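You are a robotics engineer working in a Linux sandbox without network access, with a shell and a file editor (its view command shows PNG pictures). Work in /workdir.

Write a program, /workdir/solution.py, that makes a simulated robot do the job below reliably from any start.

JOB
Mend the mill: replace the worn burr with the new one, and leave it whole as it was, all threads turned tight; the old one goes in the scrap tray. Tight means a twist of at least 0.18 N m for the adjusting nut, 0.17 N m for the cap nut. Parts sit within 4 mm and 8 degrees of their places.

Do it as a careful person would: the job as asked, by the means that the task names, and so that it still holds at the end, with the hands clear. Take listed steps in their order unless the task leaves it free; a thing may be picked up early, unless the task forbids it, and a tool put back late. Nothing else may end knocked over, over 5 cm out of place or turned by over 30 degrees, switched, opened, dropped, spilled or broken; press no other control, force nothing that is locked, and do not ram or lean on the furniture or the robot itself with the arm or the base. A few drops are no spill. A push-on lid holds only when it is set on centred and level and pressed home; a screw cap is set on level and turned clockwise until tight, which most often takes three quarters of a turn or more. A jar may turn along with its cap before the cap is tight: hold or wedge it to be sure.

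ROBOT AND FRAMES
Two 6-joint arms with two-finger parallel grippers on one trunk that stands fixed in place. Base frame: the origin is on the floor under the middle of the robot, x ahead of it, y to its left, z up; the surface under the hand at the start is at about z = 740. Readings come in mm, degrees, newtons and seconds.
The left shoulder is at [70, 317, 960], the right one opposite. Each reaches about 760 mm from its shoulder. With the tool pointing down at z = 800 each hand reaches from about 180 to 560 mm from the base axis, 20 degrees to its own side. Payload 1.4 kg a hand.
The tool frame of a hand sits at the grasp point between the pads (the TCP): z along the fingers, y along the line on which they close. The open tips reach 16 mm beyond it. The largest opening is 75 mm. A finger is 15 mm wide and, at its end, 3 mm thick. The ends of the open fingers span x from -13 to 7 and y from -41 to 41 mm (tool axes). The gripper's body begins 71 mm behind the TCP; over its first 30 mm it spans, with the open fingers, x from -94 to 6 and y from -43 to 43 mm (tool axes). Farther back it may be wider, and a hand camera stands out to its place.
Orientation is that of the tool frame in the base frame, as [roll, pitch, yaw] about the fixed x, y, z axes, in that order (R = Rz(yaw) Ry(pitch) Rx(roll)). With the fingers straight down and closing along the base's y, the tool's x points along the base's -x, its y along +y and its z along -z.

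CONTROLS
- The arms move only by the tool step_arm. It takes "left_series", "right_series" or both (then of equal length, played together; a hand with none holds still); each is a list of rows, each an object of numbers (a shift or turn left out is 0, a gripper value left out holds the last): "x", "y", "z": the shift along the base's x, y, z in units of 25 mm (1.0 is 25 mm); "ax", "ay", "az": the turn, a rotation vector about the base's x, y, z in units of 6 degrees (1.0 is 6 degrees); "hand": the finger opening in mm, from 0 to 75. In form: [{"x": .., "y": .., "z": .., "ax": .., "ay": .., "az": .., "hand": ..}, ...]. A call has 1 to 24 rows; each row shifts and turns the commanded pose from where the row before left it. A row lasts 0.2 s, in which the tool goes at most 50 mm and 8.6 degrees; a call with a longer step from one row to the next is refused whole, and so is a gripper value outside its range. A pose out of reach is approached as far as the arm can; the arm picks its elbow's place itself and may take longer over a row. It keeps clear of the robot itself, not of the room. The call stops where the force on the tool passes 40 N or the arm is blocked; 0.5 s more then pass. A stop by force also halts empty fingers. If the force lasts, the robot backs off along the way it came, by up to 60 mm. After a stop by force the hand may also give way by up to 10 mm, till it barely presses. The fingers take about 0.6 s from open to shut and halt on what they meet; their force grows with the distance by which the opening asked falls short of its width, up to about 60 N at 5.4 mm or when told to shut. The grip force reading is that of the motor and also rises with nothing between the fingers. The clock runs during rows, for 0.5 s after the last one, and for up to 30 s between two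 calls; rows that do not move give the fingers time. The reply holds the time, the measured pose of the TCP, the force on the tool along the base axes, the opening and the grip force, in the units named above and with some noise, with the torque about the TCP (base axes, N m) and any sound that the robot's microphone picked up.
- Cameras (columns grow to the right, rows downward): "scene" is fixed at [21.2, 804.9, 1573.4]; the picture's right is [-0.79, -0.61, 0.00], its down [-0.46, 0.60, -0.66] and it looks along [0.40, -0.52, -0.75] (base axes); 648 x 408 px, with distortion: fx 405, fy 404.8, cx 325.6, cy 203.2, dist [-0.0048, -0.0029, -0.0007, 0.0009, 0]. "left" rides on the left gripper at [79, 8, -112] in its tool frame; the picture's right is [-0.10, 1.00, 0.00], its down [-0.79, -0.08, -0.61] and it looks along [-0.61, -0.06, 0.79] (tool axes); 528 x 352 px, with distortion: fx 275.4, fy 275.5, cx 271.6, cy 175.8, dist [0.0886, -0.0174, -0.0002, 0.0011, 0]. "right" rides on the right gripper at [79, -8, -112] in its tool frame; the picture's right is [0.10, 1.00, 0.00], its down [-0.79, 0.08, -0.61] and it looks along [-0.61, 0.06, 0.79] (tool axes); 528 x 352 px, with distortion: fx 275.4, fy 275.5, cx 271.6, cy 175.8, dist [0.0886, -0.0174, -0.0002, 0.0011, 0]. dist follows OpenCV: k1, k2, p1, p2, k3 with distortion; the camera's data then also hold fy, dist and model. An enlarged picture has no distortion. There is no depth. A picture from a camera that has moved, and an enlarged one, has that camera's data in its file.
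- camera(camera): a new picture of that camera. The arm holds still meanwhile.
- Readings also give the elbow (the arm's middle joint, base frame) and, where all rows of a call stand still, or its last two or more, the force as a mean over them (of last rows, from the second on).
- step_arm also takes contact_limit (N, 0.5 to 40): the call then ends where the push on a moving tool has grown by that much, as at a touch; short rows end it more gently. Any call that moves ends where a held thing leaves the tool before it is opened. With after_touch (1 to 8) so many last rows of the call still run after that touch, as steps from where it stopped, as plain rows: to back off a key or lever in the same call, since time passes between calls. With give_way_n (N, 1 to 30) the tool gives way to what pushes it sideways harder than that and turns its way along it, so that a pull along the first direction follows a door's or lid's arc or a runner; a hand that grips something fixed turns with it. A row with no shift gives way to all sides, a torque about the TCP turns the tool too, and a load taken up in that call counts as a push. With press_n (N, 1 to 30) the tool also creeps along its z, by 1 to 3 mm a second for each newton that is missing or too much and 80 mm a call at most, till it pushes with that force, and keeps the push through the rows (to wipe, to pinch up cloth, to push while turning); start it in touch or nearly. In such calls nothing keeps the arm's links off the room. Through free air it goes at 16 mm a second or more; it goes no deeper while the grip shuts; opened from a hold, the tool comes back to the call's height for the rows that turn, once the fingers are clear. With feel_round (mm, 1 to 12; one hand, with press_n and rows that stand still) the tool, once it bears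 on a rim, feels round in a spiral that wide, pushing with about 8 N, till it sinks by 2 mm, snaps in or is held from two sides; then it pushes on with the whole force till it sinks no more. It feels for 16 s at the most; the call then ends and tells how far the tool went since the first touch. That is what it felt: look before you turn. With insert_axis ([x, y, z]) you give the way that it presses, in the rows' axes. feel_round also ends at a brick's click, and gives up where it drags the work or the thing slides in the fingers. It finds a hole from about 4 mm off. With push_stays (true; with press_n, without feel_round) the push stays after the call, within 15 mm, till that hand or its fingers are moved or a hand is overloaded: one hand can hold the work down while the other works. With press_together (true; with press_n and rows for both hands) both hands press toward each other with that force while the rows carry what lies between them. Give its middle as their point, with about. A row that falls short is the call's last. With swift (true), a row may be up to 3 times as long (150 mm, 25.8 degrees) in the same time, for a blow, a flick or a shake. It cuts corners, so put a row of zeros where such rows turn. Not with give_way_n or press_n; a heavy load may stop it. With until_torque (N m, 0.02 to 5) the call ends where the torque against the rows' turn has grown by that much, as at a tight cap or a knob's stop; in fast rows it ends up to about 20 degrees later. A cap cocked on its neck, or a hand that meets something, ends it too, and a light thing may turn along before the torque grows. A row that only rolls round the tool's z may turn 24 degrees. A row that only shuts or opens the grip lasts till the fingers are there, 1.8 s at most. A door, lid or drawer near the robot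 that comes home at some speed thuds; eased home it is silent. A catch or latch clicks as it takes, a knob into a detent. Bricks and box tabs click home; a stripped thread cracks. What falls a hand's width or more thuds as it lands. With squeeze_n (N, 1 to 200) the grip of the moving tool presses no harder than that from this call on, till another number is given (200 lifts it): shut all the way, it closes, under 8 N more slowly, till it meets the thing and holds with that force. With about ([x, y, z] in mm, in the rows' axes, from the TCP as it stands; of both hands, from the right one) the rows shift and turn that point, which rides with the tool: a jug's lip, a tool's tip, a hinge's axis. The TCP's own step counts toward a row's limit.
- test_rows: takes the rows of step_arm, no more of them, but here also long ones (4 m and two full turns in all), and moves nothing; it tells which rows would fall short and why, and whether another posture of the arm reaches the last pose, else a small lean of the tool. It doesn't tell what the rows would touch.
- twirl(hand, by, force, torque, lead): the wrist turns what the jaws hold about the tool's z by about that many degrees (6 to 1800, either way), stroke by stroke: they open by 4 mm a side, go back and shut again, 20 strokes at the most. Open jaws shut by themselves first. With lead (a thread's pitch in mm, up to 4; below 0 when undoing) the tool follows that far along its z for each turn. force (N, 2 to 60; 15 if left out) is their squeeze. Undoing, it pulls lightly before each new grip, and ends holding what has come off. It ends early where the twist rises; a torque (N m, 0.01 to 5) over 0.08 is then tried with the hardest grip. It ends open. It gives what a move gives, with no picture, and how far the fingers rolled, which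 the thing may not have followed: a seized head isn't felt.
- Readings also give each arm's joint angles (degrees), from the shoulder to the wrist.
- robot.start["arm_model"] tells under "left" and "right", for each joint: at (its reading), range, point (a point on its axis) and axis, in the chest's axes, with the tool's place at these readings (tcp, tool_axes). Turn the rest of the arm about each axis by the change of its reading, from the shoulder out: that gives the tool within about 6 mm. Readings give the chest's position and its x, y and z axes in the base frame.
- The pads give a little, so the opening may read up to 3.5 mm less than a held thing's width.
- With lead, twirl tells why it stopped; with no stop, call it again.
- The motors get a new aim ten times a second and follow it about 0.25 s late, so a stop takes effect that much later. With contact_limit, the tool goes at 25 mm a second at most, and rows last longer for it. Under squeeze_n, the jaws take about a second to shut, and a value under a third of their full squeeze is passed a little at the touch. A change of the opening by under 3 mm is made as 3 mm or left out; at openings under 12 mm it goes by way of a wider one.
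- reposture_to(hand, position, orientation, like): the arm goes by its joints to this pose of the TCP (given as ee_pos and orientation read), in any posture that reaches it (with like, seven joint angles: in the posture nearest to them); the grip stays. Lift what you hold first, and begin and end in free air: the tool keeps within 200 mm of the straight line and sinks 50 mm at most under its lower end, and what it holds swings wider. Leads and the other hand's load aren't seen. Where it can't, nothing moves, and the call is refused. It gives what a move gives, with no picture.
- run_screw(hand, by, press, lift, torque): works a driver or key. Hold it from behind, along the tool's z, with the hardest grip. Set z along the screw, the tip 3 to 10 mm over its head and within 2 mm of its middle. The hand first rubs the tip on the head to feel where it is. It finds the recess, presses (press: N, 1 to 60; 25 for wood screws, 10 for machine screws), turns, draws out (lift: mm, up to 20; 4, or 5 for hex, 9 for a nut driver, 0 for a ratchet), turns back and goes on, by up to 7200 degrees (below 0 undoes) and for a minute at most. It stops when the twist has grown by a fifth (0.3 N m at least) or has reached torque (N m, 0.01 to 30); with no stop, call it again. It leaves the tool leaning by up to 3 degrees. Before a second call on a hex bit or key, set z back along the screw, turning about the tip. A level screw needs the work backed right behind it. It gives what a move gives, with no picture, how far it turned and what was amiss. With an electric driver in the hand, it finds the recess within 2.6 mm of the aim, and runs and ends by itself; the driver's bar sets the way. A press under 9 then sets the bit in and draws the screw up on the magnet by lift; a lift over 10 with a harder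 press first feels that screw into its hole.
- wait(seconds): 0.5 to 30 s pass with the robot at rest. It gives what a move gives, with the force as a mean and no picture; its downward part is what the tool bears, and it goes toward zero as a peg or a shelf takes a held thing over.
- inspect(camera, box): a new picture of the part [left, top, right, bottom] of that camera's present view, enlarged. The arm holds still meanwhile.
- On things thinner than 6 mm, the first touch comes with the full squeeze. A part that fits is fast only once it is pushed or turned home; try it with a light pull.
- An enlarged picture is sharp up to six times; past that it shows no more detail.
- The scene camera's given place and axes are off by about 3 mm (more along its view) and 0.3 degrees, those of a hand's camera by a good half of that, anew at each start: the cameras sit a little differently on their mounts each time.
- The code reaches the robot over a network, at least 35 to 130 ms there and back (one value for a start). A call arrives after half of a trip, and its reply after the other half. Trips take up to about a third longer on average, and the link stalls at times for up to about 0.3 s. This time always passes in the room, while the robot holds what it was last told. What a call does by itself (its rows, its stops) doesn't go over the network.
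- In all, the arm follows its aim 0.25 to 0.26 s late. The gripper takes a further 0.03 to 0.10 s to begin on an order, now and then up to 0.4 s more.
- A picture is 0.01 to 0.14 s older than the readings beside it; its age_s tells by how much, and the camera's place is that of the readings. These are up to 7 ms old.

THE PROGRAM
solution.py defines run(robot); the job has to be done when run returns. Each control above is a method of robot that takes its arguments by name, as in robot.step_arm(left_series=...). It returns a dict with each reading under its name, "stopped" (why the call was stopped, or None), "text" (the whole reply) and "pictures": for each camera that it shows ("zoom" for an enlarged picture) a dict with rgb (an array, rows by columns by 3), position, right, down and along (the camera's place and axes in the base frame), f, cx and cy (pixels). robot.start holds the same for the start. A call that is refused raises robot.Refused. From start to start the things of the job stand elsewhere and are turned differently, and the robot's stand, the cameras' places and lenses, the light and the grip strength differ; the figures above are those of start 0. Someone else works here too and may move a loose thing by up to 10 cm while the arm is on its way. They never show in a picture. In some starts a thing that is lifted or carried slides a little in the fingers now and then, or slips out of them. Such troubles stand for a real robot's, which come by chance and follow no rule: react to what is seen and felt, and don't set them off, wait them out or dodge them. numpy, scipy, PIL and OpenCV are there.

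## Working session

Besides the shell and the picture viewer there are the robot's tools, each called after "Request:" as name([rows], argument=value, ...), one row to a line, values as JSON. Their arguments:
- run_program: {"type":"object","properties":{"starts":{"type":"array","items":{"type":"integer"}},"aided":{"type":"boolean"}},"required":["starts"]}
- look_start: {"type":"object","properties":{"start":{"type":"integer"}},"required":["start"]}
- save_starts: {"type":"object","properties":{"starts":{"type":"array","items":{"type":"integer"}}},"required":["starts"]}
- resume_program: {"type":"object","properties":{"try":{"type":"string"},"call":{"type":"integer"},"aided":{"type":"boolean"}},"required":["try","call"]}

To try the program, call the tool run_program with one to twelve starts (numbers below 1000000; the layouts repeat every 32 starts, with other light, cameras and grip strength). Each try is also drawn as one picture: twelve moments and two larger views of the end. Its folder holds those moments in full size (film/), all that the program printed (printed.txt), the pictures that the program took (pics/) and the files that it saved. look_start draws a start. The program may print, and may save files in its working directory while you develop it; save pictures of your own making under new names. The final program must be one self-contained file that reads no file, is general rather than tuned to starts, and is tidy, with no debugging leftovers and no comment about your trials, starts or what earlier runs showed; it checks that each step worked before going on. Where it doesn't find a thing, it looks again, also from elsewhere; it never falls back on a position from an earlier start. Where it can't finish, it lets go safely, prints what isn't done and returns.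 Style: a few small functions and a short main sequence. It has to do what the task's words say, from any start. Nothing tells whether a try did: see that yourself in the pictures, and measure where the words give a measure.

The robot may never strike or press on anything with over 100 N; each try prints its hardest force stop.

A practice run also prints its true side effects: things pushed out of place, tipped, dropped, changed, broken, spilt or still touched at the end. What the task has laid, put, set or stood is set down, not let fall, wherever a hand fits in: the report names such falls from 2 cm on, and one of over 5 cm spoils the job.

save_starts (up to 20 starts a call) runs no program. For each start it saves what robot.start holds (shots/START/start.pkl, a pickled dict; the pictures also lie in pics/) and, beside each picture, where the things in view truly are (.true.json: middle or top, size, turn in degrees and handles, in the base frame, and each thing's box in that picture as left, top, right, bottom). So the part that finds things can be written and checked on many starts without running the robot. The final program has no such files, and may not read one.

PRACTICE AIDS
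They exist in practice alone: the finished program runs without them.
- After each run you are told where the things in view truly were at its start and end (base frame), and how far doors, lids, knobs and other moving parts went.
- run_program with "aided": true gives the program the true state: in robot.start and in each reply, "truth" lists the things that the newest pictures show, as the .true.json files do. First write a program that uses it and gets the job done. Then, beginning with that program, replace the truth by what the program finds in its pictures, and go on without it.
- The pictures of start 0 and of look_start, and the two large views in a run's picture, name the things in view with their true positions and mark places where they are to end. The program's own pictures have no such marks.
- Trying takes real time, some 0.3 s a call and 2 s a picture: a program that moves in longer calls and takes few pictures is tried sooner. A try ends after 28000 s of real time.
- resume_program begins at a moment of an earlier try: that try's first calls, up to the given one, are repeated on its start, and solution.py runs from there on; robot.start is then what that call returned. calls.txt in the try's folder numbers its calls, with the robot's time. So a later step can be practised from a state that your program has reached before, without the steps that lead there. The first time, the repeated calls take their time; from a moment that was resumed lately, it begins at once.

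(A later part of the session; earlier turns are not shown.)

```bash
cd /workdir; sed -n 480,940p solution.py
```

```text
        self.note(robot.start)
        model, chest = robot.start['arm_model'][side], np.array(robot.start['chest position'])
        self.zero, self.range, points, axes = (np.array(model[key])[self.JOINTS]
                                               for key in ('at', 'range', 'point', 'axis'))
        self.points, self.axes = points + chest, unit(axes)
        self.tool = frame(model['tcp'] + chest, Rotation.from_matrix(np.transpose(model['tool_axes'])).as_matrix())
        # The errors: joint offsets, joint play, and shifts of the base and of the tool.
        self.errors, self.spread = np.zeros(18), np.diag(np.square([3.0] * 6 + [PLAY] * 6 + [25, 25, 4, 4, 4, 4]))
        self.mount, self.calibrated = np.eye(4), False

    def __getitem__(self, name):
        return np.array(self.reading[f'{self.side}_{name}'])

    def note(self, reading):
        self.reading = reading
        axes = Rotation.from_euler('xyz', self['orientation'], degrees=True).as_matrix()
        self.read = frame(self['ee_pos'] + self.bias, axes)

    def chain(self, joints, errors):
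        """The hand's pose at these joint readings, and how it shifts and turns with each joint."""
        T, points, axes = frame(errors[12:15]), [], []
        for point, axis, angle in zip(self.points, self.axes, joints - self.zero + errors[:6] + errors[6:12]):
            points.append(apply(T, point))
            axes.append(T[:3, :3] @ axis)
            R = turn(axis * angle)
            T = T @ frame(point - R @ point, R)
        T = T @ self.tool @ frame(errors[15:])
        return T, np.c_[np.radians(np.cross(axes, T[:3, 3] - points)), axes].T

    def solve(self, pose, joints, errors):
        """The joint readings for a pose, found from those given; None where it is out of reach."""
        for _ in range(25):
            T, J = self.chain(joints, errors)
            miss = difference(pose, T)
            if norm(miss) < 0.02:
                return joints
            step = np.linalg.solve(J.T @ J + 0.002 * np.eye(6), J.T @ miss)
            joints = joints + step * min(1, 25 / np.abs(step).max())
        return None

    def joints(self):
        rough = self['joint angles'][self.JOINTS]
        T, J = self.chain(rough, np.zeros(18))
        return rough + np.linalg.solve(J.T @ J + 0.002 * np.eye(6), J.T @ difference(self.read, T))

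    def pose(self):
        return self.chain(self.joints(), self.errors)[0]

    def call(self, control, **arguments):
        try:
            self.note(getattr(self.robot, control)(**arguments))
        except self.robot.Refused as refusal:
            raise Setback(str(refusal)) from refusal
        return self.reading

    def play(self, rows, opening=None, **options):
        """Runs rows of shifts (mm) and turns (degrees); tells why they stopped, if they did."""
        for k in range(0, len(rows), 24):
            if self.call('step_arm', **{f'{self.side}_series': series(rows[k:k + 24], opening)}, **options)['stopped']:
                return self.reading['stopped']

    def rows(self, poses):
        """One row for each true pose."""
        joints, aims = self.joints(), [self.read]
        for pose in poses:
            joints = self.solve(pose, joints, self.errors)
            if joints is None:
                raise Setback(f'the {self.side} arm cannot reach {pose[:3, 3].round()}')
            aims.append(self.chain(joints, np.zeros(18))[0])
        return [difference(b, a) for a, b in zip(aims, aims[1:])]

    def go(self, pose, speed=40, within=None, **options):
        """Goes straight to a true pose, at so many mm a row. With within, it corrects till it is that near,
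        or till the fingers bear on something."""
        lag = np.zeros(6)
        for attempt in range(7 if within else 1):
            now, read = self.pose(), self.read
            shift, angle = norm(difference(pose @ frame(PINCH), now @ frame(PINCH)).reshape(2, 3), axis=1)
            if attempt and max(shift, angle) < within:
                break
            rows = np.array(self.rows(between(now, pose, int(max(shift / speed, angle / 7)) + 1)))
            rows *= 0.8 if attempt else 1
            stopped = self.play(rows, **options)
            if stopped:
                raise Setback(stopped)
            lag[:3] += (rows.sum(0) - difference(self.read, read))[:3]
            if within and lag[2] < -12:
                self.play([-lag / 2] * 2)
                break

    def circle(self, by, about, rise=0, **options):
        """Turns the hand round the vertical through a point; tells how far it got, and whether it was stopped."""
        start, count = self.pose(), int(abs(by) / 7) + 1
        stopped = self.play(self.rows(raised(turned(start, by * k / count, about), rise * k / count)
                                      for k in range(1, count + 1)), **options)
        return difference(self.pose(), start)[5], stopped

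    def bearing(self, point):
        x, y, _ = point - self.points[0] - self.errors[12:15]
        return np.degrees(np.arctan2(y, x))

    def distance(self, points):
        return norm((points - self.points[0] - self.errors[12:15])[..., :2], axis=-1)

    def reaches(self, pose):
        joints = self.solve(pose, np.r_[-self.bearing(pose[:3, 3]), self.zero[1:]], self.errors)
        return joints is not None and (self.range[:, 0] + 3 < joints).all() and (joints < self.range[:, 1] - 3).all() \
            and joints[2] + min(self.errors[2], 0) > 40

    def spares_robot(self, poses):
        """Whether the hand can go through these poses without meeting the robot itself."""
        reply = self.robot.test_rows(**{f'{self.side}_series': series(self.rows(poses))})
        return not reply.get(f'{self.side} hand would fall short')

    def above(self, pose):
        """The pose at travelling height, tipped ahead and drawn in as far as the reach demands."""
        tipped = pose @ frame(PINCH, turn([0, min(lean_of(pose) - 5, 0), 0])) @ frame(-PINCH)
        high = raised(tipped, max(TABLE + 225 - apply(pose, PINCH)[2], 0))
        inward = turn(self.bearing(pose[:3, 3]) * UP) @ [-1, 0, 0]
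        return next(filter(self.reaches, (frame(back * inward) @ high for back in range(0, 400, 15))), high)

    def travel(self, pose, opening=None):
        self.go(self.above(self.pose()))
        self.go(self.above(pose), opening=opening)
        self.go(pose, 25)

    def overlook(self, point, back, aside, lean):
        """A high pose from which the hand's camera looks down on a point."""
        heading = self.bearing(point) + aside
        return self.above(pinch(point + turn(heading * UP) @ [-back, 0, 0], heading, lean))

    def lookout(self, radius, bearing):
        """A high pose from which the hand's camera sees much of the table."""
        place = self.points[0] * [1, 1, 0] + turn(self.sign * bearing * UP) @ [radius, 0, TABLE + 260]
        return pinch(place, self.sign * bearing, radius / 11 - 16)

    def grip(self, opening, squeeze=30):
        self.play([np.zeros(6)], opening, squeeze_n=squeeze)

    def look(self, point=None, radius=0):
        """A picture from the hand's camera; with a point, enlarged to that radius around it."""
        if point is None:
            picture = self.robot.camera(camera=self.side)['pictures'][self.side]
        else:
            point = apply(inv(self.pose() @ self.mount), point)
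            size = radius * self.wide.picture['f'] / norm(point - self.wide.pose[:3, 3])
            half = np.array([1.5, 1]) * np.clip(size, 30, 170)
            middle = np.clip(self.wide.pixels(point), half, self.wide.size - half)
            box = np.int32(np.r_[middle - half, middle + half]).tolist()
            picture = self.robot.inspect(camera=self.side, box=box)['pictures']['zoom']
        view = View(picture)
        self.read = view.pose @ inv(self.wide.pose)
        view.pose = self.pose() @ self.mount @ self.wide.pose
        view.screens.append(Placed([Gripper(self['gripper_width'])], self.pose()))
        return view

    def find_mount(self, view):
        """Corrects the camera's place on the hand by where the fingers show."""
        fit = view.fit([Gripper(self['gripper_width'], -1)], np.eye(4), give(2.5, 0.1), reach=5)
        if fit.quality > 0.8:
            self.mount = inv(fit.pose)
        return fit.quality > 0.8

    def calibrate(self, view, shapes, T, pivot=(0, 0, 130)):
        """Corrects the arm's errors by where the view shows shapes that are known to be at pose T."""
        spread = self.spread.copy()
        spread[6:12], spread[:, 6:12] = 0, 0
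        spread[6:12, 6:12] = np.eye(6) * PLAY ** 2
        hand, J = self.chain(self.joints(), self.errors)
        H = np.hstack([J, J, np.eye(6, 3), np.eye(6, 3) @ hand[:3, :3]])
        H[:3] += np.radians(np.cross(H[3:].T, apply(T, pivot) - hand[:3, 3])).T
        H = -np.kron(np.eye(2), T[:3, :3].T) @ H
        far = norm(apply(T, pivot) - view.pose[:3, 3]) > 230
        expected = H @ spread @ H.T + (give(3, 1) if far else give(0.2, 0.03))
        fit = view.refine(shapes, T, expected, pivot, min(45, 3 * np.sqrt(expected.diagonal().max())))
        if fit.quality < 0.62 or fit.count < (110 if far else 35):
            return False
        gain = spread @ H.T @ inv(expected)
        play, self.errors[6:12] = self.errors[6:12].copy(), 0
        self.errors += gain @ (fit.change + H[:, 6:12] @ play)
        self.spread = spread - gain @ (expected - fit.spread) @ gain.T
        self.calibrated = True
        return True


# ---------------------------------------------------------------- the job

LOOKOUTS = [(260, -20), (260, -50), (260, 12), (260, 45), (170, 0), (170, -40),
            (390, -35), (390, -10), (390, -55), (390, 20)]  # from a shoulder: radius and bearing
REST = (260, 45)
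LEANS = (15, 20, 10, 25, 5, 30, 0, 35, 40, 44, 48, 51, -10, -20, -30)
ROOMY, TIGHT = (20, 13), (12, 8, 5, 3, 1.5)  # margins between the hand and what it must not touch
TIPPINGS = ((0, -30, 42), (180, 42, -30))  # the hand's heading on a fallen part, its lean before and after
SPAN = 50  # half of a turning stroke, in degrees
BODY = np.array([(82, 0, -120, 22), (40, 0, -120, 12), (-44, 0, -115, 40), (-44, 0, -180, 60), (-44, 0, -240, 48),
                 *product((-74, -44, -14), (-21, 21), [-80], [24])])  # balls that enclose the hand: x, y, z, radius
BLADE = np.array([(6, 23, -88), (6, 23, -45), (6, 8, -11), (6, 3, 16), (-8, 3, 16), (-28, 7, -4), (-47, 14, -25),
                  (-67, 20, -39), (-94, 23, -47), (-94, 23, -88)])  # round a finger: x, thickness, z


def grasp_on(part, heading, lean):
    """The hand's pose on an upright part, high enough for the fingertips' corners to clear the table."""
    hand = pinch(part.hold, heading, lean)
    return raised(hand, max(1 - apply(hand, Gripper.OUTLINE)[:, 2].min(), 0))


def clears(obstacles, hands, width, margin):
    """Whether the hand, holding something that wide or opened round it, keeps off the obstacles at all these poses."""
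    x, thickness, z = np.vstack([line(a, b, 3.5)[0] for a, b in zip(BLADE, BLADE[1:])]).T
    fingers = np.vstack([np.c_[x, side * (width / 2 + outward * (thickness + 7)), z]
                         for side in (1, -1) for outward in (0, 0.5, 1)])
    return all(np.isinf(obstacles.query(apply(hand, fingers), distance_upper_bound=margin)[0]).all()
               and (obstacles.query(apply(hand, BODY[:, :3]))[0] > BODY[:, 3] + margin).all() for hand in hands)


class Job:
    """What is known of the table, and the steps of the work."""

    def __init__(self, robot):
        self.arms = [Arm(robot, side) for side in ('left', 'right')]
        self.arm = self.arms[0]  # the one in use
        self.loose = {}  # the poses of the things on the table
        self.stack = {part: frame(part.seat * UP) for part in (WORN, SPACER, NUT, COVER, CRANK, CAP)}  # on the mill
        self.held = {}  # in the hand
        self.bare = np.zeros(GRID.shape[:2], bool)
        self.crank_yaw = None  # on the mill, as it was found
        self.drag = 0  # the torque that the joints' friction shows while a nut runs freely
        self.variant = 0  # changes with each setback, so that the next go differs a little

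    def pose(self, thing):
        if thing in self.held:
            return self.arm.pose() @ self.held[thing]
        return self.loose[MILL] @ self.stack[thing] if thing in self.stack else self.loose[thing]

    def note(self, thing, pose, where):
        """Keeps a thing's pose among the loose, the stacked or the held."""
        for poses in (self.loose, self.stack, self.held):
            poses.pop(thing, None)
        base = self.loose[MILL] if where is self.stack else self.arm.pose() if where is self.held else np.eye(4)
        where[thing] = inv(base) @ pose

    def others(self, *things):
        known = [*self.loose, *self.held, *(self.stack if MILL in self.loose else ())]
        return [other for other in known if other not in things]

    def form(self, thing):
        """The thing itself, or the form in which it lies after a fall."""
        return next((form for form in thing.forms if form in self.others()), thing)

    def use(self, arm):
        if arm is not self.arm:
            self.arm.travel(self.arm.lookout(*REST))
            self.arm = arm

    # ------------------------------------------------------------ finding things

    def screens(self, *things):
        return [Placed(other.shapes, self.pose(other)) for other in self.others(*things)]

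    def look(self, point, radius, *things):
        """An enlarged view of some things, screened by all the others."""
        view = self.arm.look(point, radius)
        view.screens += self.screens(*things)
        return view

    def mill_shapes(self, with_cover=True):
        return MILL.shapes + [Placed(part.shapes, pose, with_cover and part is COVER)
                              for part, pose in self.stack.items()]

    def sight_mill(self, with_cover=True):
        """Calibrates the arm on the mill, if that shows where it should. The cover, which has some play
        on the shaft, counts as a landmark either in the first or in the second attempt."""
        point = apply(self.loose[MILL], 110 * UP)
        radius = 45 + 0.15 * norm(point - apply(self.arm.pose(), EYE)) + 35 * (COVER in self.held)
        view = self.look(point, radius, MILL, *self.stack)
        return any(self.arm.calibrate(view, self.mill_shapes(shown), self.loose[MILL])
                   for shown in (with_cover, not with_cover))

    def visit_mill(self):
        """Calibrates the arm from above the mill; tells whether that worked."""
        for back, aside in ((70, 0), (90, 20), (90, -20), (120, 0)):
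            self.arm.travel(self.arm.overlook(self.axis(CRANK.seat), back, aside, 15), 75)
            if self.sight_mill():
                return True
        return False

    def skins(self, *things):
        """Points all over what is known, but for these things."""
        return np.vstack([np.empty((0, 3))] + [apply(self.pose(other), other.skin) for other in self.others(*things)])

    def spot(self, thing, wide, best=0.65):
        """The form and the pose of a thing that shows on the table in a wide view, if its fit is better than best."""
        hidden, small, spotted = [thing, *self.stack] if thing is MILL else thing.forms, thing.colour == 'other', None
        spread = give((20, 20, 4), 0.5, 10) if self.arm.calibrated else give(25, 4, 10)
        known = self.skins(*hidden) if small else np.empty((0, 3))
        for place in wide.blobs(thing.colour, thing.middle[2], thing.radius, known):
            middle = place + thing.middle
            if best > 0.82 or (small and not wide.shows(middle[None])[0]) or thing.dark == (not wide.is_dark(middle)):
                continue
            radius = 12 + max(1.8 * thing.radius, thing.skin[:, 0].max())
            view = self.look(middle, radius, *hidden)
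            screens, view.screens = view.screens, [] if small else view.screens
            for form in thing.forms:
                guesses = [upright(place, yaw) for yaw in range(0, form.period or 1, 12)]
                fit = view.recognise(self.mill_shapes() if thing is MILL else form.shapes, guesses, spread, form.middle,
                                     6 + 0.5 * thing.radius)
                if fit.quality > best + 0.03 * (form is not thing) and fit.count > min(35 + 1.5 * thing.radius, 115):
                    eye = view.pose[:3, 3]
                    sight = apply(fit.pose, form.middle) - eye
                    depth = (TABLE + form.middle[2] - eye[2]) / sight[2] if self.arm.calibrated else 1
                    pose = upright(eye + depth * sight - form.middle, yaw_of(fit.pose))
                    itself = Placed(form.shapes, pose)
                    if not small or view.clutter(pose[:3, 3], thing.radius + 10, [*screens, itself]) < 0.36:
                        best, spotted = fit.quality, (form, pose)
        return spotted

    def get_bearings(self):
        """Calibrates the arm on the mill, from a lookout and then from near by. The first arm places the mill."""
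        arm, first = self.arm, MILL not in self.loose
        for lookout in LOOKOUTS:
            arm.travel(arm.lookout(*lookout), 0)
            spotted = self.spot(MILL, arm.look(), 0.65 if first else 0.56)
            if spotted:
                self.loose.setdefault(MILL, raised(spotted[1], TABLE - spotted[1][2, 3]))
                arm.errors[12:14] = (self.loose[MILL] - spotted[1])[:2, 3]
                self.sight_mill()
                if self.visit_mill() or arm.calibrated:
                    return
                arm.errors[12:14] = 0
                if first:
                    del self.loose[MILL]

    def scan(self, things, least=0.65):
        """Notes the bare table in view, and those of the things that show; returns the others."""
        self.sight_mill()
        wide = self.arm.look()
        bare = cv2.copyMakeBorder(np.float32(wide.masks()['bare'])[1:-1, 1:-1], 1, 1, 1, 1, cv2.BORDER_CONSTANT)
        self.bare |= sample(bare, wide.pixels(GRID)) > 0.5
        spotted = {thing: self.spot(thing, wide, least) for thing in things}
        for thing, (form, pose) in filter(lambda pair: pair[1], spotted.items()):
            before = self.loose.pop(self.form(thing), pose)
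            quarters = round((yaw_of(before) - yaw_of(pose)) / 90) * (thing is MILL)
            self.loose[form] = turned(pose, 90 * quarters, pose[:3, 3])
        return [thing for thing in things if not spotted[thing]]

    def search(self, thing):
        """Looks for a thing from above where it was last, then from one lookout after another: first for a clear
        sight of it, then for any. Tells whether it showed."""
        last = self.loose.get(self.form(thing), frame((450, 0, TABLE)))[:3, 3]
        lookouts = [(arm, arm.lookout(*lookout)) for arm in self.arms for lookout in LOOKOUTS]
        lookouts.sort(key=lambda pair: norm(apply(pair[1], (-120, 0, 260)) - last) + 150 * (pair[0] is not self.arm))
        for least, (arm, pose) in product((0.73, 0.6), [(self.arm, self.arm.overlook(last, 70, 0, 5)), *lookouts]):
            self.use(arm)
            arm.travel(pose, 0)
            if not self.scan([thing], least):
                return True
        return False

    def find(self, thing):
        if not self.search(thing):
            raise Trouble(f'the {thing.name} is nowhere to be seen')

    def survey(self):
        """Finds the mill, the new burr, the tray and the free room; the arm nearer to the mill will work on it."""
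        missing = [NEW, TRAY]
        for arm in self.arms:
            arm.find_mount(arm.wide)
            arm.travel(arm.lookout(*REST), 0)
        for arm in self.arms * 2:
            if not arm.calibrated:
                self.use(arm)
                self.get_bearings()
                for lookout in LOOKOUTS[:4] * arm.calibrated:
                    arm.travel(arm.lookout(*lookout), 0)
                    missing = self.scan(missing)
        if MILL not in self.loose:
            raise Trouble('the mill is nowhere to be seen')
        self.arms = sorted((arm for arm in self.arms if arm.calibrated), key=lambda arm: arm.distance(self.axis(0)))
        for thing in missing:
            self.find(thing)
        self.use(self.arms[0])

    def crank_error(self, yaw):
        """Looks which way the crank points on the mill; returns the turn from there to that yaw."""
        hub, hanging = self.axis(CRANK.seat), np.eye(4) if CAP in self.stack else SAG
        for _ in range(3):
            if self.visit_mill():
                guesses = [upright(hub, guess) @ hanging for guess in range(0, 360, 10)]
                fit = self.look(hub, 115, CRANK).recognise(CRANK.shapes, guesses, give(1, 3, 8), CRANK.middle, 0)
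                if fit.quality > 0.65:
                    self.note(CRANK, fit.pose, self.stack)
                    return wrap(yaw - yaw_of(fit.pose))
        raise Setback('the crank does not show on the mill')

    def crank_home(self):
        return yaw_of(self.loose[MILL]) + self.crank_yaw

    def measure(self, part, doubt, needed=True):
        """Takes a close look at a part that should be within so many mm of its noted pose.
        Tells how far off it was, or None if it does not show and need not."""
        pose, on_mill = self.pose(part), part in self.stack
        if on_mill and not self.sight_mill(part is not COVER):
            raise Setback('the mill is not where it was')
        view = self.look(apply(pose, 0.7 * part.hold), part.radius + 12 + 2 * doubt, part)
        tilt = 3 if on_mill and part is CRANK else 0.4
        spread = give((0.5, 0.5, doubt) if on_mill else doubt, tilt, 4 if part.period else 0.01)
        fit = view.recognise(part.shapes, [pose], spread, part.middle, 0 if on_mill else 2 * doubt)
        sunk = on_mill and not part.seat - 3 < fit.pose[2, 3] - TABLE < part.mouth + 5
        if sunk or fit.quality < (0.4 if on_mill else 0.55):
            if needed:
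                raise Setback(f'the {part.name} is not where it should be')
            return None
        sight = apply(fit.pose, part.middle) - view.pose[:3, 3]
        too_deep = max(TABLE - 4.5 - fit.pose[2, 3], 0)  # no part lies below the table
        self.note(part, frame(too_deep * sight / sight[2]) @ fit.pose, self.stack if on_mill else self.loose)
        return norm((fit.pose - pose)[:3, 3])

    def check_grip(self, part):
        """Sees how a part sits in the fingers now; tells whether that was clear."""
        self.feel_grip(part)
        pose = self.pose(part)
        view = self.look(apply(pose, 0.7 * part.hold), part.radius + 14, part)
        yaw = 4 if part.period else 0.01
        firm = view.recognise(part.shapes, [pose], give(1.5, 1.5, yaw), part.hold, 2)
        tilted = [pose @ frame(part.hold, turn([0, tilt, 0])) @ frame(-part.hold) for tilt in (0, -12, 12)]
        slid = view.recognise(part.shapes, tilted, give((4, 1, 4), 8, yaw), part.hold, 7)
        fit = slid if slid.quality > firm.quality + 0.1 else firm
        if fit.quality > 0.55:
            self.note(part, fit.pose, self.held)
        return fit.quality > 0.55

    def feel_grip(self, part):
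        if not -4.5 < self.arm['gripper_width'] - part.width < 2:
            raise Setback(f'the {part.name} is not in the fingers')

    # ------------------------------------------------------------ planning

    def on_mill(self, pose):
        return norm((pose - self.loose[MILL])[:2, 3]) < 30

    def beside_mill(self, pose):
        return 30 <= norm((pose - self.loose[MILL])[:2, 3]) < 130

    def lift(self, pose):
        """How far a part has to rise from this pose before it may move sideways."""
        return TABLE + TIP + 15 - pose[2, 3] if self.on_mill(pose) else 40

    def allows(self, arm, part, pose, grasp, obstacles, margin):
        """Whether the arm can see and take, or leave, the part at this pose, touching nothing else."""
        low, near = pose @ grasp, raised(upright(pose[:3, 3], yaw_of(pose)) @ grasp, self.lift(pose))
        if self.on_mill(pose):
            ends = (-SPAN, SPAN) if part.pitch else (0,)
            steepest = 26 if arm.distance(pose[:3, 3]) < 460 else 36
            return -1 < lean_of(grasp) < steepest and all(arm.reaches(turned(hand, by, pose[:3, 3])) for by in ends
                                                          for hand in (near, low, raised(low, self.lift(pose))))
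        seen = obstacles.query(np.linspace(apply(near, EYE), apply(pose, part.middle), 60))[0].min() > 3
        if not (seen and clears(obstacles, [low], part.width, margin) and arm.reaches(low) and arm.reaches(near)):
            return False
        high = arm.above(near)
        way = [*between(low, near, 4), *between(near, high, 10)]
        if not clears(obstacles, way, part.width, margin):
```

```bash
cd /workdir; sed -n 940,1390p solution.py
```

```text
        if not clears(obstacles, way, part.width, margin):
            return False
        if min(apply(hand, BODY[:, :3])[:, 0].min() for hand in [low, *way]) < 240:
            self.use(arm)
            return arm.spares_robot([high, near, low])
        return True

    def stance(self, arm, part, pose, grasp, margin, yaw=None, exact=False):
        """The pose turned so that the arm can work there: facing it, or with the part as near that yaw as may be."""
        facing, sweep = arm.bearing(pose[:3, 3]) - yaw_of(grasp) - 180, 80 if margin in ROOMY else 140
        yaw, exact = (facing + (0, 20, -20)[self.variant], False) if yaw is None else (yaw, exact)
        yaws = sorted(facing + np.arange(-sweep, sweep + 1, 10), key=lambda other: abs(wrap(other - yaw)))
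        obstacles = cKDTree(self.skins(part))
        poses = (turned(pose, other - yaw_of(pose), pose[:3, 3]) for other in [yaw] + yaws * (not exact))
        return next((pose for pose in poses if self.allows(arm, part, pose, grasp, obstacles, margin)), None)

    def free_places(self, arm, part, grasp, taker, margin):
        """Poses on the bare table where the arm can leave the part for the taker; the handy and roomy ones first."""
        room = 4 * distance_transform_edt(np.pad(cv2.medianBlur(np.uint8(self.bare), 5), 1))[1:-1, 1:-1]
        wide, obstacles = room[::4, ::4] > 55, cKDTree(self.skins(part))
        places = GRID[::4, ::4][wide]
        stretch = np.maximum(*(np.abs(one.distance(places) - 365) for one in (arm, taker)))
        cramp = np.maximum(130 - room[::4, ::4][wide], 0) + np.maximum(95 - obstacles.query(places + 10 * UP)[0], 0)
        cost = np.maximum(stretch / 4, 2 * stretch - 120) + cramp + norm(places - self.loose[MILL][:3, 3], axis=1) / 10
        retake = pinch(part.hold, 0, 20)
        for place in places[np.argsort(cost)]:
            for aside in (0, 25, -25):
                pose = upright(place, arm.bearing(place) + aside - yaw_of(grasp) - 180)
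                body = apply(pose, part.skin)
                roomy = sample(np.float32(room), (body[None, :, :2] - GRID[0, 0, :2]) / 4).min() > 25 \
                    and obstacles.query(body)[0].min() > 40 and self.allows(arm, part, pose, grasp, obstacles, margin)
                if roomy and (taker is arm or self.stance(taker, part, pose, retake, margin) is not None):
                    yield pose

    def destination(self, arm, part, grasp, goal=None, taker=None, margin=ROOMY[-1]):
        """The pose at which the arm can leave the part at its goal (None for anywhere on the table), else None."""
        if goal is MILL:
            yaw = self.crank_home() if part is CRANK else None
            return self.stance(arm, part, raised(self.loose[MILL], part.seat), grasp, margin, yaw)
        if goal is TRAY:
            return self.stance(arm, part, raised(self.loose[TRAY], 4), grasp, margin)
        return next(self.free_places(arm, part, grasp, taker or arm, margin), None)

    def plan(self, part, goal):
        """An arm, its grasp, and the poses at which it takes and leaves the part. Where no arm can take it
        to its goal, that is a place on the way; the goal that is reached comes last."""
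        worker, pose = self.arms[0], self.pose(part)
        taker = min(self.arms, key=lambda arm: arm.distance(self.loose[TRAY][:3, 3])) if goal is TRAY else worker
        goals, yaw = dict.fromkeys([goal, None]), yaw_of(pose) if part.period else None
        ways = [*product(goals, ROOMY), *((reached, margin) for margin in TIGHT for reached in goals)]
        for (reached, margin), lean in product(ways, LEANS[self.variant:] + LEANS[:self.variant]):
            for arm in self.arms[:1 if part in self.stack or reached is MILL else 2]:
                behind = part is CRANK and abs(wrap(yaw_of(pose) - arm.bearing(pose[:3, 3]))) > 90
                grasp = grasp_on(part, 180 * behind, lean)
                source = self.stance(arm, part, pose, grasp, margin, yaw, part in self.loose)
                target = None if source is None else self.destination(arm, part, grasp, reached, taker, max(margin, 8))
                if target is not None:
                    return arm, grasp, source, target, reached
        raise Setback(f'no arm can move the {part.name}')

    def plan_tipping(self, form):
        """An arm, its grasp on a fallen part, that grasp tipped, and the poses at which it takes and leaves the part.
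        It is left with room for a full tipping; one that can be tipped only a little is merely taken there."""
        pose = self.pose(form)
        ways = [(slack, margin) for margins in (ROOMY, TIGHT) for slack in range(0, 71, 7) for margin in margins]
        for (slack, margin), arm, (heading, first, last) in product(ways, self.arms, TIPPINGS):
            full, grasp = (pinch(form.hold, heading, first + less * np.sign(last)) for less in (0, slack))
            source = self.stance(arm, form, pose, grasp, margin, yaw_of(pose) if form.period else None, True)
            tipped = pinch(form.hold, heading, last) if slack < 25 else grasp
            for target in () if source is None else self.free_places(arm, form, tipped, arm, max(margin, 8)):
                if self.stance(arm, form, target, full, margin + 10, yaw_of(target), True) is not None:
                    return arm, grasp, tipped, source, target
        raise Setback(f'no arm can stand the {form.name} up')

    # ------------------------------------------------------------ handling

    def slide(self, part, line, step, end, firmness=13):
        """Steps the held part up or down the vertical through a pose, till its foot is that far above the pose
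        or it resists. Returns its height, and, if it resists, how far the hand lags behind its aim."""
        lag, short, (x, y, height) = 0, 0, (self.pose(part) - line)[:3, 3]
        while (end - height) * step > 0:
            play = 1 if short > 0.35 * abs(step) else 0.8 / max(np.hypot(x, y), 0.8)
            self.arm.go(frame([x * play, y * play, height + step]) @ line @ inv(self.held[part]), 3)
            self.feel_grip(part)
            aim, (x, y, height) = height + step, (self.pose(part) - line)[:3, 3]
            short = (aim - height) * np.sign(step)
            lag = max(0, lag + short)
            if lag > (7 if step < 0 and self.arm['contact_force'][2] > 9 else firmness):
                return height, lag
        return height, 0

    def ease(self, rise):
        self.arm.play([np.r_[rise * UP, 0, 0, 0] / 2] * 2 * bool(rise))

    def close_on(self, part, squeeze):
        self.arm.grip(0, squeeze)
        self.feel_grip(part)

    def approach(self, part, source, grasp):
        """Brings the open fingers down round a part, and sees where exactly that is."""
        arm, on_mill = self.arm, part in self.stack
        if not part.period:
            self.note(part, source, self.stack if on_mill else self.loose)
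        hover = raised(self.pose(part) @ grasp, self.lift(source))
        if self.beside_mill(source):
            arm.travel(between(hover, arm.above(hover), 2)[0], part.width + 14)
            self.sight_mill()
            arm.go(hover, 15)
        else:
            arm.travel(hover, part.width + 14)
        if on_mill:
            self.sight_mill()
        elif self.measure(part, 8, needed=False) is None:
            self.measure(part, 18)
        arm.go(raised(self.pose(part) @ grasp, 20), 15, within=2)
        arm.go(self.pose(part) @ grasp, 6, within=1.5)
        self.measure(part, 2, needed=not self.beside_mill(source))

    def take(self, part, source, grasp):
        """Pinches a part and lifts it clear; a nut is unscrewed first."""
        arm, on_mill = self.arm, part in self.stack
        if on_mill and part is CRANK:
            self.swing_crank(yaw_of(source), 6)
        self.approach(part, source, grasp)
        if on_mill and part.pitch:
            return self.unscrew(part, yaw_of(source), grasp)
        arm.go(self.pose(part) @ grasp, 6, within=0.8)
        self.close_on(part, part.squeeze)
        if not self.draw_up(part):
            raise Setback(f'the {part.name} sticks')

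    def draw_up(self, part):
        """Lifts the pinched part clear; tells whether it came."""
        pose, where = self.pose(part), self.stack if part in self.stack else self.loose
        line = upright(pose[:3, 3], yaw_of(pose))
        self.note(part, pose, self.held)
        if where is self.stack:
            height, lag = self.slide(part, line, 6, 10)
            if lag:
                self.ease(-0.7 * lag)
                self.note(part, pose, where)
                return False
            self.slide(part, line, 10, self.lift(line) - 8)
        self.arm.go(raised(line, self.lift(line)) @ inv(self.held[part]), 6)
        self.check_grip(part)
        return True

    def let_go(self, part, where):
        pose = self.pose(part)
        self.arm.grip(part.width + 14)
        self.note(part, upright(pose[:3, 3], yaw_of(pose)), where)
        self.arm.go(raised(self.arm.pose(), self.lift(pose)), 10)

    def hover(self, part, target):
        self.arm.travel(raised(target, 40) @ inv(self.held[part]))
        self.feel_grip(part)

    def lower(self, part, target, askew=False):
        """Lowers the held part till it bears on the table or the tray, and lets go. Askew, it may bear early."""
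        leeway, firmness = (32, 10) if askew else (14, 13)
        self.arm.go(raised(target, leeway + 6) @ inv(self.held[part]), 8)
        height, lag = self.slide(part, target, -5, -30, firmness)
        if height > leeway or not lag:
            self.bare[norm(GRID - target[:3, 3], axis=-1) < 20] = False
            raise Setback(f'the {part.name} does not come to stand')
        self.ease(lag)
        self.let_go(part, self.loose)

    def set_down(self, part, target):
        self.hover(part, target)
        self.check_grip(part)
        self.lower(part, target)
        self.measure(part, 4)

    def check_tray(self, point):
        """Makes sure that the tray, and no bare table, lies all round a point."""
        view = self.look(point, 60, TRAY)
        ring = np.vstack([circle(point, 21), circle(point, 26)])
        ring, masks = view.pixels(ring[view.shows(ring)]), view.masks()
        if len(ring) < 10 or share(masks['bare'], ring) > 0.15 or share(masks['red'], ring) < 0.15:
            raise Setback('the scrap tray is not where it was')

    def put_in_tray(self, part, target):
        self.hover(part, target)
        self.check_grip(part)
        self.check_tray(target[:3, 3])
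        self.lower(part, target)
        self.measure(part, 4)
        self.check_tray(self.pose(part)[:3, 3])

    def tip_up(self, part):
        """Takes a fallen part and lets it down with the wrist tipped, so that it rolls toward upright."""
        form = self.form(part)
        arm, grasp, tipped, source, target = self.plan_tipping(form)
        self.use(arm)
        self.take(form, source, grasp)
        arm.go(arm.above(arm.pose()))
        self.held[form] = inv(tipped)
        self.hover(form, target)
        self.lower(form, target, askew=True)
        self.find(part)

    def put_on(self, part, target):
        """Threads the held part on the shaft and lowers it to its seat; a nut is screwed down."""
        line = turned(target, SPAN * bool(part.pitch), target[:3, 3])
        tip, bottom = TIP - part.seat, part.mouth - part.seat
        self.arm.travel(raised(line, tip + 15) @ inv(self.held[part]))
        for nudge in ((0, 0, 0), (0, 0, 0), (1, 0, 0), (-1, 0, 0)):
            self.arm.go(raised(line, tip + 15) @ inv(self.held[part]), 6)
            if not (self.sight_mill() and self.check_grip(part)):
                raise Setback(f'the {part.name} cannot be aimed at the shaft')
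            self.arm.go(raised(line, tip + 6) @ inv(self.held[part]), 4, within=1)
            self.sight_mill()
            self.arm.go(raised(line, tip + 2) @ frame(nudge) @ inv(self.held[part]), 3, within=0.6)
            height, lag = self.slide(part, line, -5, bottom - 7)
            if lag and height < bottom + 2.5 and norm((self.pose(part) - line)[:2, 3]) < 3:
                break
            self.ease(lag)
            self.slide(part, line, 10, tip)
        else:
            raise Setback(f'the {part.name} does not go on the shaft')
        if part.pitch:
            return self.screw(part, yaw_of(target))
        self.ease(0.8 * lag)
        self.let_go(part, self.stack)
        self.note(part, line @ SAG if part is CRANK else line, self.stack)
        if self.measure(part, 2) > 3:
            raise Setback(f'the {part.name} is not down on its seat')

    # ------------------------------------------------------------ turning

    def regrip(self, nut, yaw, grasp, squeeze, look=False):
        """Opens the fingers, takes the hand round to that yaw and pinches the nut again."""
        self.arm.grip(nut.width + 11)
        self.note(nut, upright(self.axis(self.stack[nut][2, 3]), yaw), self.stack)
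        if look:
            self.arm.go(raised(self.pose(nut) @ grasp, 1))
            self.measure(nut, 1.5)
            self.note(nut, upright(self.axis(np.clip(self.stack[nut][2, 3], nut.seat, nut.mouth)), yaw), self.stack)
        self.arm.go(self.pose(nut) @ grasp, within=1)
        self.close_on(nut, squeeze)

    def axis(self, height):
        return apply(self.loose[MILL], height * UP)

    def twist(self, nut, by, press=0, **options):
        """Turns the pinched nut along its thread; tells whether a rise in the torque stopped it."""
        self.ease(-press)
        done, stopped = self.arm.circle(by, self.axis(0), by / 360 * nut.pitch, **options)
        self.stack[nut][2, 3] += done / 360 * nut.pitch
        self.note(nut, turned(self.pose(nut), done, self.axis(0)), self.stack)
        return bool(stopped)

    def unscrew(self, nut, yaw, grasp):
        """Undoes a nut stroke by stroke and lifts it off; one that has slipped back on the shaft may need no stroke."""
        for stroke in range(45):
            self.regrip(nut, yaw - SPAN, grasp, 200 if stroke % 6 == 0 else 35, look=stroke % 6 == 5)
            height = self.stack[nut][2, 3]
            slipped = stroke == 0 and height > nut.mouth - 1
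            stopped = slipped or self.twist(nut, 2 * SPAN, until_torque=5 if height < nut.seat + 1 else 0.25)
            if self.stack[nut][2, 3] > nut.mouth - (1 if stopped else 0.1 * nut.pitch):
                self.stack[nut][2, 3] = nut.mouth
                if self.draw_up(nut):
                    if nut is CAP:
                        self.stack[CRANK] = upright(CRANK.seat * UP, yaw_of(self.stack[CRANK])) @ SAG
                    return
        raise Trouble(f'the {nut.name} does not come off')

    def screw(self, nut, yaw):
        """Runs the held nut down from the start of its thread to its seat."""
        grasp, drag = pinch(nut.hold, 0, lean_of(self.arm.pose())), []
        self.note(nut, upright(self.axis(nut.mouth), yaw + SPAN), self.stack)
        self.twist(nut, -2 * SPAN)
        self.ease(8)
        for stroke in range(45):
            self.regrip(nut, yaw + SPAN, grasp, 30, look=stroke % 6 == 3)
            press = 7 * (stroke < 4 or self.stack[nut][2, 3] > nut.mouth - nut.pitch)
            stopped = self.twist(nut, -2 * SPAN, press, until_torque=0.15)
            if not stopped:
                drag.append(self.arm['wrist_torque'][2])
                self.ease(press)
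            if self.stack[nut][2, 3] < nut.seat + (1 if stopped else -0.5):
                self.drag = np.median(drag)
                return self.let_go(nut, self.stack)
        raise Setback(f'the {nut.name} does not run down its thread')

    def seize(self, nut, aside):
        """Comes down on a nut in the mill and pinches it hard, the hand turned aside by that much."""
        _, grasp, source, *_ = self.plan(nut, MILL)
        self.approach(nut, source, grasp)
        self.regrip(nut, yaw_of(source) + aside, grasp, 200)

    def swing_crank(self, yaw, within):
        """Turns the loose crank by its knob till it points that way."""
        arm = self.arm
        for _ in range(7):
            by = self.crank_error(yaw)
            if abs(by) < within:
                return
            by, knob = np.clip(by, -60, 60), apply(self.pose(CRANK), KNOB)
            hands = (pinch(knob, arm.bearing(knob) - by / 2, lean) for lean in (15, 20, 25, 30, 35, 40, 45))
            hand = next((hand for hand in hands if all(arm.reaches(raised(turned(hand, k * by, self.axis(0)), 45))
                                                       for k in (0, 1))), None)
            if hand is None:
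                break
            arm.travel(raised(hand, 45), 44)
            self.sight_mill()
            arm.go(hand, 8, within=1.5)
            arm.grip(0, 10)
            arm.circle(by, self.axis(0), 2 * (CAP not in self.stack))
            arm.grip(44)
            arm.go(raised(arm.pose(), 40), 10)
        raise Setback('the crank does not turn to where it should point')

    # ------------------------------------------------------------ whole steps

    def empty_hand(self, form):
        """Sets down what the fingers still hold, or notes where it was lost; opens them and draws them clear."""
        self.arm.call('wait', seconds=1)
        if form in self.held:
            pose = self.pose(form)
            if abs(self.arm['gripper_width'] - form.width + 1) < 4:
                self.arm.go(raised(self.arm.pose(), max(self.lift(pose), 0)), 6)
                target = self.destination(self.arm, form, inv(self.held[form]))
                if target is None:
                    raise Trouble(f'there is no room to set the {form.name} down')
                self.hover(form, target)
                return self.lower(form, target, askew=True)
            if self.on_mill(pose) and pose[2, 3] < TABLE + TIP - 3:
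                self.note(form, upright(self.axis(form.mouth), yaw_of(pose)), self.stack)
            else:
                self.note(form, upright([*pose[:2, 3], TABLE], yaw_of(pose)), self.loose)
        self.arm.grip(np.clip(self.arm['gripper_width'], form.width + 14, 75))
        self.arm.go(raised(self.arm.pose(), np.clip(TABLE + TIP + 30 - self.arm.pose()[2, 3], 0, 50)), 10)

    def recover(self, part):
        """Empties the hand after a setback, and finds the part and where it belongs again."""
        self.empty_hand(self.form(part))
        if part not in self.stack and not self.search(part):
            lost_at = self.pose(self.form(part))
            if not self.on_mill(lost_at):
                raise Trouble(f'the {part.name} is nowhere to be seen')
            self.note(part, upright(self.axis(part.mouth), yaw_of(lost_at)), self.stack)
        if part is WORN:
            self.find(TRAY)
        self.use(self.arms[0])
        if not self.visit_mill():
            self.find(MILL)

    def carry(self, part, goal):
        """Takes a part to its goal (None for anywhere on the table) or a step nearer; tells whether it is there."""
        if self.form(part) is not part:
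            return self.tip_up(part)
        arm, grasp, source, target, reached = self.plan(part, goal)
        self.use(arm)
        self.take(part, source, grasp)
        {MILL: self.put_on, TRAY: self.put_in_tray, None: self.set_down}[reached](part, target)
        return reached is goal

    def examine(self, crank):
        """Notes which way the crank points."""
        self.crank_yaw = -self.crank_error(yaw_of(self.loose[MILL]))
        return crank in self.stack

    def remove(self, part):
        return self.carry(part, None)

    def scrap(self, part):
        return self.carry(part, TRAY)

    def fit(self, part):
        return self.carry(part, MILL)

    def point(self, crank):
        """Turns the crank, while it is loose, to about where it pointed at first."""
        self.swing_crank(self.crank_home(), 15)
        return crank in self.stack

    def tighten(self, nut):
        """Turns a nut on in small steps till the torque, less the joints' own drag, stands well above what tight means.
        Tells whether it got so far, and is on its seat."""
        self.seize(nut, SPAN)
        start, torques = self.arm.pose(), [0]
        for row in self.arm.rows(turned(start, -by, self.axis(0)) for by in range(3, 2 * SPAN, 3)):
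            self.arm.play([row, np.zeros(6), np.zeros(6)])
            torques.append(self.arm['wrist_torque'][2] - self.drag)
            if np.mean(torques[-2:]) > 0.3:
                break
        self.let_go(nut, self.stack)
        self.measure(nut, 2)
        return np.convolve(torques, [0.5, 0.5]).max() > 0.25 and self.stack[nut][2, 3] < nut.seat + 1.5

    def lock(self, cap):
        """Tightens the cap nut with the crank pointing as at first. Running down, the nut drags the crank along."""
        if abs(self.crank_error(self.crank_home())) > 4:
            self.seize(cap, -25)
            self.twist(cap, 50)
            self.let_go(cap, self.stack)
            self.swing_crank(self.crank_home(), 2.5)
        return self.tighten(cap) and abs(self.crank_error(self.crank_home())) < 5

    def persist(self, step, part):
        """Repeats a step till it tells that it is done, and recovers from its setbacks."""
        upset, setbacks, self.variant = False, 0, 0
        for _ in range(20):
            try:
                if upset:
                    self.recover(part)
                upset = False
                if step(part):
                    return
            except Setback as setback:
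                print(f'Another go: {setback}.')
                upset, setbacks = True, setbacks + 1
                self.variant = setbacks % 3
                if setbacks > 8:
                    break
        raise Trouble(f'the {part.name} resists all goes')

    def finish(self):
        """Lets go of whatever is in the hand, and takes the hand away."""
        try:
            self.empty_hand(next(iter(self.held), NUT))
            self.arm.travel(self.arm.lookout(*REST))
        except Trouble as trouble:
            print(f'Letting go where the hand is: {trouble}.')
            self.arm.play([np.r_[-12 * UP, 0, 0, 0]] * 24 * len(self.held), contact_limit=10)
            self.arm.grip(75)
            self.arm.play([np.r_[20 * UP, 0, 0, 0]] * 4)


def run(robot):
    job = Job(robot)
    steps = [(job.examine, CRANK),
             (job.remove, CAP), (job.remove, CRANK), (job.remove, COVER), (job.remove, NUT), (job.remove, SPACER),
             (job.scrap, WORN), (job.fit, NEW),
             (job.fit, SPACER), (job.fit, NUT), (job.tighten, NUT), (job.fit, COVER),
             (job.fit, CRANK), (job.point, CRANK), (job.fit, CAP), (job.lock, CAP)]
    try:
        job.survey()
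        while steps:
            job.persist(*steps[0])
            del steps[0]
    except Trouble as trouble:
        print(f'Stopped: {trouble}. Not done:', ', '.join(f'{step.__name__} the {part.name}' for step, part in steps))
    job.finish()
```

View /tmp/m.png

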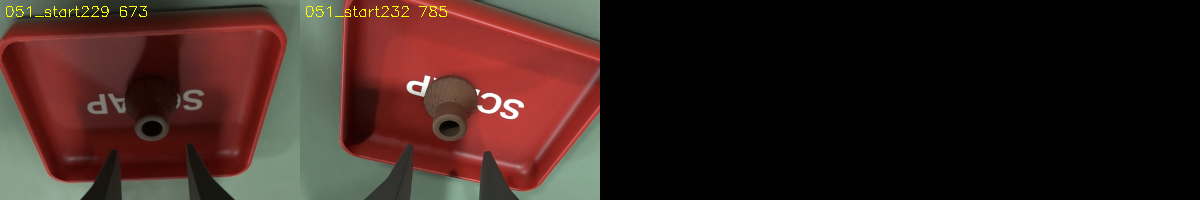

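```bash
cd /workdir; ls runs/051_start231; grep -n "" runs/051_start231/calls.txt | sed -n 560,720p | cut -c1-170
```

```text
calls.txt
film
film.png
pics
printed.txt
solution.py
560:560 820.4 s inspect
561:561 821.4 s camera
562:562 821.5 s inspect
563:563 822.8 s inspect
564:564 824.6 s step_arm
565:565 826.6 s step_arm
566:566 827.4 s step_arm
567:567 827.4 s inspect
568:568 829.9 s step_arm
569:569 833.5 s step_arm
570:570 835.7 s step_arm
571:571 835.7 s inspect
572:572 835.9 s inspect
573:573 837.2 s step_arm
574:574 838.6 s step_arm
575:575 839.5 s step_arm
576:576 840.3 s step_arm
577:577 841.3 s step_arm
578:578 841.3 s inspect
579:579 843.0 s wait
580:580 843.8 s step_arm
581:581 845.5 s step_arm
582:582 847.1 s step_arm
583:583 848.6 s step_arm
584:584 849.4 s step_arm
585:585 849.4 s inspect
586:586 849.5 s camera
587:587 849.6 s inspect
588:588 851.7 s step_arm
589:589 853.1 s step_arm
590:590 853.9 s step_arm
591:591 853.9 s inspect
592:592 854.0 s camera
593:593 854.1 s inspect
594:594 856.0 s step_arm
595:595 857.6 s step_arm
596:596 858.3 s step_arm
597:597 858.4 s inspect
598:598 859.3 s camera
599:599 859.4 s inspect
600:600 860.7 s inspect
601:601 862.6 s step_arm
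602:602 864.6 s step_arm
603:603 865.3 s step_arm
604:604 865.4 s inspect
605:605 868.0 s step_arm
606:606 871.2 s step_arm
607:607 873.4 s step_arm
608:608 873.4 s inspect
609:609 873.6 s inspect
610:610 874.9 s step_arm
611:611 875.6 s step_arm
612:612 876.4 s step_arm
613:613 877.8 s step_arm
614:614 878.5 s step_arm
615:615 878.6 s inspect
616:616 879.5 s step_arm
617:617 880.2 s step_arm
618:618 881.0 s step_arm
619:619 881.8 s step_arm
620:620 882.5 s step_arm
621:621 883.3 s step_arm
622:622 884.1 s step_arm
623:623 885.6 s step_arm
624:624 887.6 s step_arm
625:625 887.9 s inspect
626:626 889.7 s step_arm
627:627 891.9 s step_arm
628:628 894.0 s step_arm
629:629 894.1 s inspect
630:630 895.7 s step_arm
631:631 896.7 s step_arm
632:632 897.7 s step_arm
633:633 898.6 s step_arm
634:634 899.6 s step_arm
635:635 900.5 s step_arm
636:636 901.5 s step_arm
637:637 902.5 s step_arm
638:638 903.4 s step_arm
639:639 904.2 s step_arm
640:640 905.8 s step_arm
641:641 905.8 s inspect
642:642 909.3 s step_arm
643:643 911.2 s step_arm
644:644 912.0 s step_arm
645:645 912.1 s inspect
646:646 914.0 s step_arm
647:647 914.8 s step_arm
648:648 916.2 s step_arm
649:649 916.2 s inspect
650:650 916.7 s inspect
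651:651 918.4 s wait
652:652 919.1 s step_arm
653:653 920.9 s step_arm
654:654 922.1 s step_arm
655:655 923.3 s step_arm
656:656 924.1 s step_arm
657:657 924.1 s inspect
658:658 924.3 s camera
659:659 924.4 s inspect
660:660 926.7 s step_arm
661:661 927.9 s step_arm
662:662 928.7 s step_arm
663:663 928.8 s inspect
664:664 929.0 s camera
665:665 929.1 s inspect
666:666 931.8 s step_arm
667:667 933.1 s step_arm
668:668 933.9 s step_arm
669:669 934.0 s inspect
670:670 938.1 s step_arm
671:671 939.5 s step_arm
672:672 940.3 s step_arm
673:673 940.3 s inspect
674:674 942.3 s step_arm
675:675 943.6 s step_arm
676:676 943.7 s inspect
677:677 944.0 s inspect
678:678 945.7 s wait
679:679 946.5 s step_arm
680:680 948.2 s step_arm
681:681 949.5 s step_arm
682:682 951.2 s step_arm
683:683 952.0 s step_arm
684:684 952.1 s inspect
685:685 952.2 s camera
686:686 952.4 s inspect
687:687 954.5 s step_arm
688:688 955.9 s step_arm
689:689 956.7 s step_arm
690:690 956.7 s inspect
691:691 956.9 s camera
692:692 957.0 s inspect
693:693 959.6 s step_arm
694:694 961.0 s step_arm
695:695 961.8 s step_arm
696:696 961.8 s inspect
697:697 965.9 s step_arm
698:698 968.9 s step_arm
699:699 969.7 s step_arm
700:700 969.7 s test_rows
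701:701 970.5 s step_arm
702:702 971.3 s step_arm
703:703 972.0 s step_arm
704:704 972.8 s step_arm
705:705 976.4 s step_arm
706:706 977.1 s step_arm
707:707 977.2 s inspect
708:708 979.1 s step_arm
709:709 980.5 s step_arm
710:710 980.5 s inspect
711:711 980.8 s inspect
712:712 982.5 s wait
713:713 983.3 s step_arm
714:714 985.1 s step_arm
715:715 986.3 s step_arm
716:716 987.8 s step_arm
717:717 988.6 s step_arm
718:718 988.6 s inspect
719:719 988.8 s camera
720:720 988.9 s inspect
```

```bash
cd /workdir; ls runs/051_start231/pics/*.png | awk -F/ '{printf "%s ", $NF}'; cat dev/fn.sh; cat dev/mont.py
```

```text
000_left.png 000_right.png 000_scene.png 012_left.png 013_zoom.png 014_zoom.png 015_zoom.png 021_zoom.png 026_zoom.png 027_left.png 028_zoom.png 029_zoom.png 035_zoom.png 036_left.png 041_zoom.png 042_left.png 047_zoom.png 048_left.png 056_right.png 057_zoom.png 058_zoom.png 063_zoom.png 068_zoom.png 069_right.png 073_zoom.png 074_right.png 079_zoom.png 080_right.png 085_zoom.png 086_right.png 094_zoom.png 095_zoom.png 100_zoom.png 106_zoom.png 107_zoom.png 142_zoom.png 143_zoom.png 179_zoom.png 180_zoom.png 216_zoom.png 217_zoom.png 260_zoom.png 265_zoom.png 277_zoom.png 281_zoom.png 282_zoom.png 287_zoom.png 300_zoom.png 301_zoom.png 306_zoom.png 310_zoom.png 311_zoom.png 324_zoom.png 328_zoom.png 341_zoom.png 346_zoom.png 349_zoom.png 350_zoom.png 367_zoom.png 371_zoom.png 383_zoom.png 388_zoom.png 391_zoom.png 392_zoom.png 425_zoom.png 426_zoom.png 460_zoom.png 461_zoom.png 498_zoom.png 499_zoom.png 538_zoom.png 542_zoom.png 554_zoom.png 558_zoom.png 561_zoom.png 562_zoom.png 576_zoom.png 580_zoom.png 602_zoom.png 603_left.png 604_zoom.png 608_zoom.png 609_left.png 610_zoom.png 615_zoom.png 616_left.png 617_zoom.png 618_zoom.png 622_zoom.png 626_zoom.png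 627_zoom.png 633_zoom.png 640_zoom.png 641_left.png 642_zoom.png 646_zoom.png 647_left.png 648_zoom.png 652_zoom.png 653_left.png 654_zoom.png 655_zoom.png 660_zoom.png 664_zoom.png 665_zoom.png 671_zoom.png 681_zoom.png 685_zoom.png 697_zoom.png 702_zoom.png 706_zoom.png 707_zoom.png 714_zoom.png 715_left.png 716_zoom.png 720_zoom.png 721_left.png 722_zoom.png 726_zoom.png 730_zoom.png 733_zoom.png 734_zoom.png 741_zoom.png 742_left.png 743_zoom.png 747_zoom.png 748_left.png 749_zoom.png 754_zoom.png 765_zoom.png 768_zoom.png 769_zoom.png 776_zoom.png 777_left.png 778_zoom.png 782_zoom.png 783_left.png 784_zoom.png 788_zoom.png 792_zoom.png 797_zoom.png 798_zoom.png 806_zoom.png 807_left.png 808_zoom.png 812_zoom.png 813_left.png 814_zoom.png 818_zoom.png 822_zoom.png 826_zoom.png 827_zoom.png 834_zoom.png 835_left.png 836_zoom.png 840_zoom.png 852_zoom.png 855_zoom.png 856_zoom.png 863_zoom.png 864_left.png 865_zoom.png 869_zoom.png 873_zoom.png 876_zoom.png 877_zoom.png 884_zoom.png 885_left.png 886_zoom.png 890_zoom.png 894_zoom.png 902_zoom.png 903_zoom.png 911_zoom.png 912_left.png 913_zoom.png 917_zoom.png 918_left.png 919_zoom.png 923_zoom.png 934_zoom.png 937_zoom.png 938_zoom.png S () 
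{ 
    awk -v a=$2 -v b=$3 '$1>=a && $1<=b' runs/$1/steps.txt | sed 's/  */ /g; s/\[ /[/g; s/-0\. /0 /g; s/ 0\. / 0 /g' | cut -c1-135
}
L () 
{ 
    awk -v a=$2 -v b=$3 '{n=substr($1,2)+0} n>=a && n<=b' runs/$1/log.txt | grep -v -E "CHECK|millC|q0.[0-4]|close_on|=> None|=> True|draw_up|let_go" | sed 's/  */ /g; s/\[ /[/g' | cut -c1-140
}
import sys,cv2,numpy as np
# usage: mont.py out cols width files...
out,cols,w=sys.argv[1],int(sys.argv[2]),int(sys.argv[3]);fs=sys.argv[4:]
a=[]
for f in fs:
    i=cv2.imread(f)
    if i is None: continue
    i=cv2.resize(i,(w,int(w*2/3)),interpolation=cv2.INTER_AREA if w<i.shape[1] else cv2.INTER_CUBIC)
    cv2.putText(i,f.split('/')[-1][:-4],(3,14),0,.5,(0,255,255),1);a.append(i)
while len(a)%cols:a.append(a[0]*0)
cv2.imwrite(out,np.vstack([np.hstack(a[i:i+cols]) for i in range(0,len(a),cols)]))
```

```bash
cd /workdir; P=runs/051_start231/pics; python3 dev/mont.py /tmp/m.png 5 360 $(for n in 576 580 602 603 604 608 609 610 615 616 617 618 622 626 627 633 640 641 642 646 647 648 652 653 654 655 660 664 665 671; do ls $P/${n}_*.png; done);  python3 dev/mont.py /tmp/m2.png 5 360 $(for n in 681 685 697 702 706 707 714 715 716 720 721 722 726 730 733 734 741 742 743 747 748 749 754 765 768 769 776 777 778 782; do ls $P/${n}_*.png; done)
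```

```text
(no output)
```

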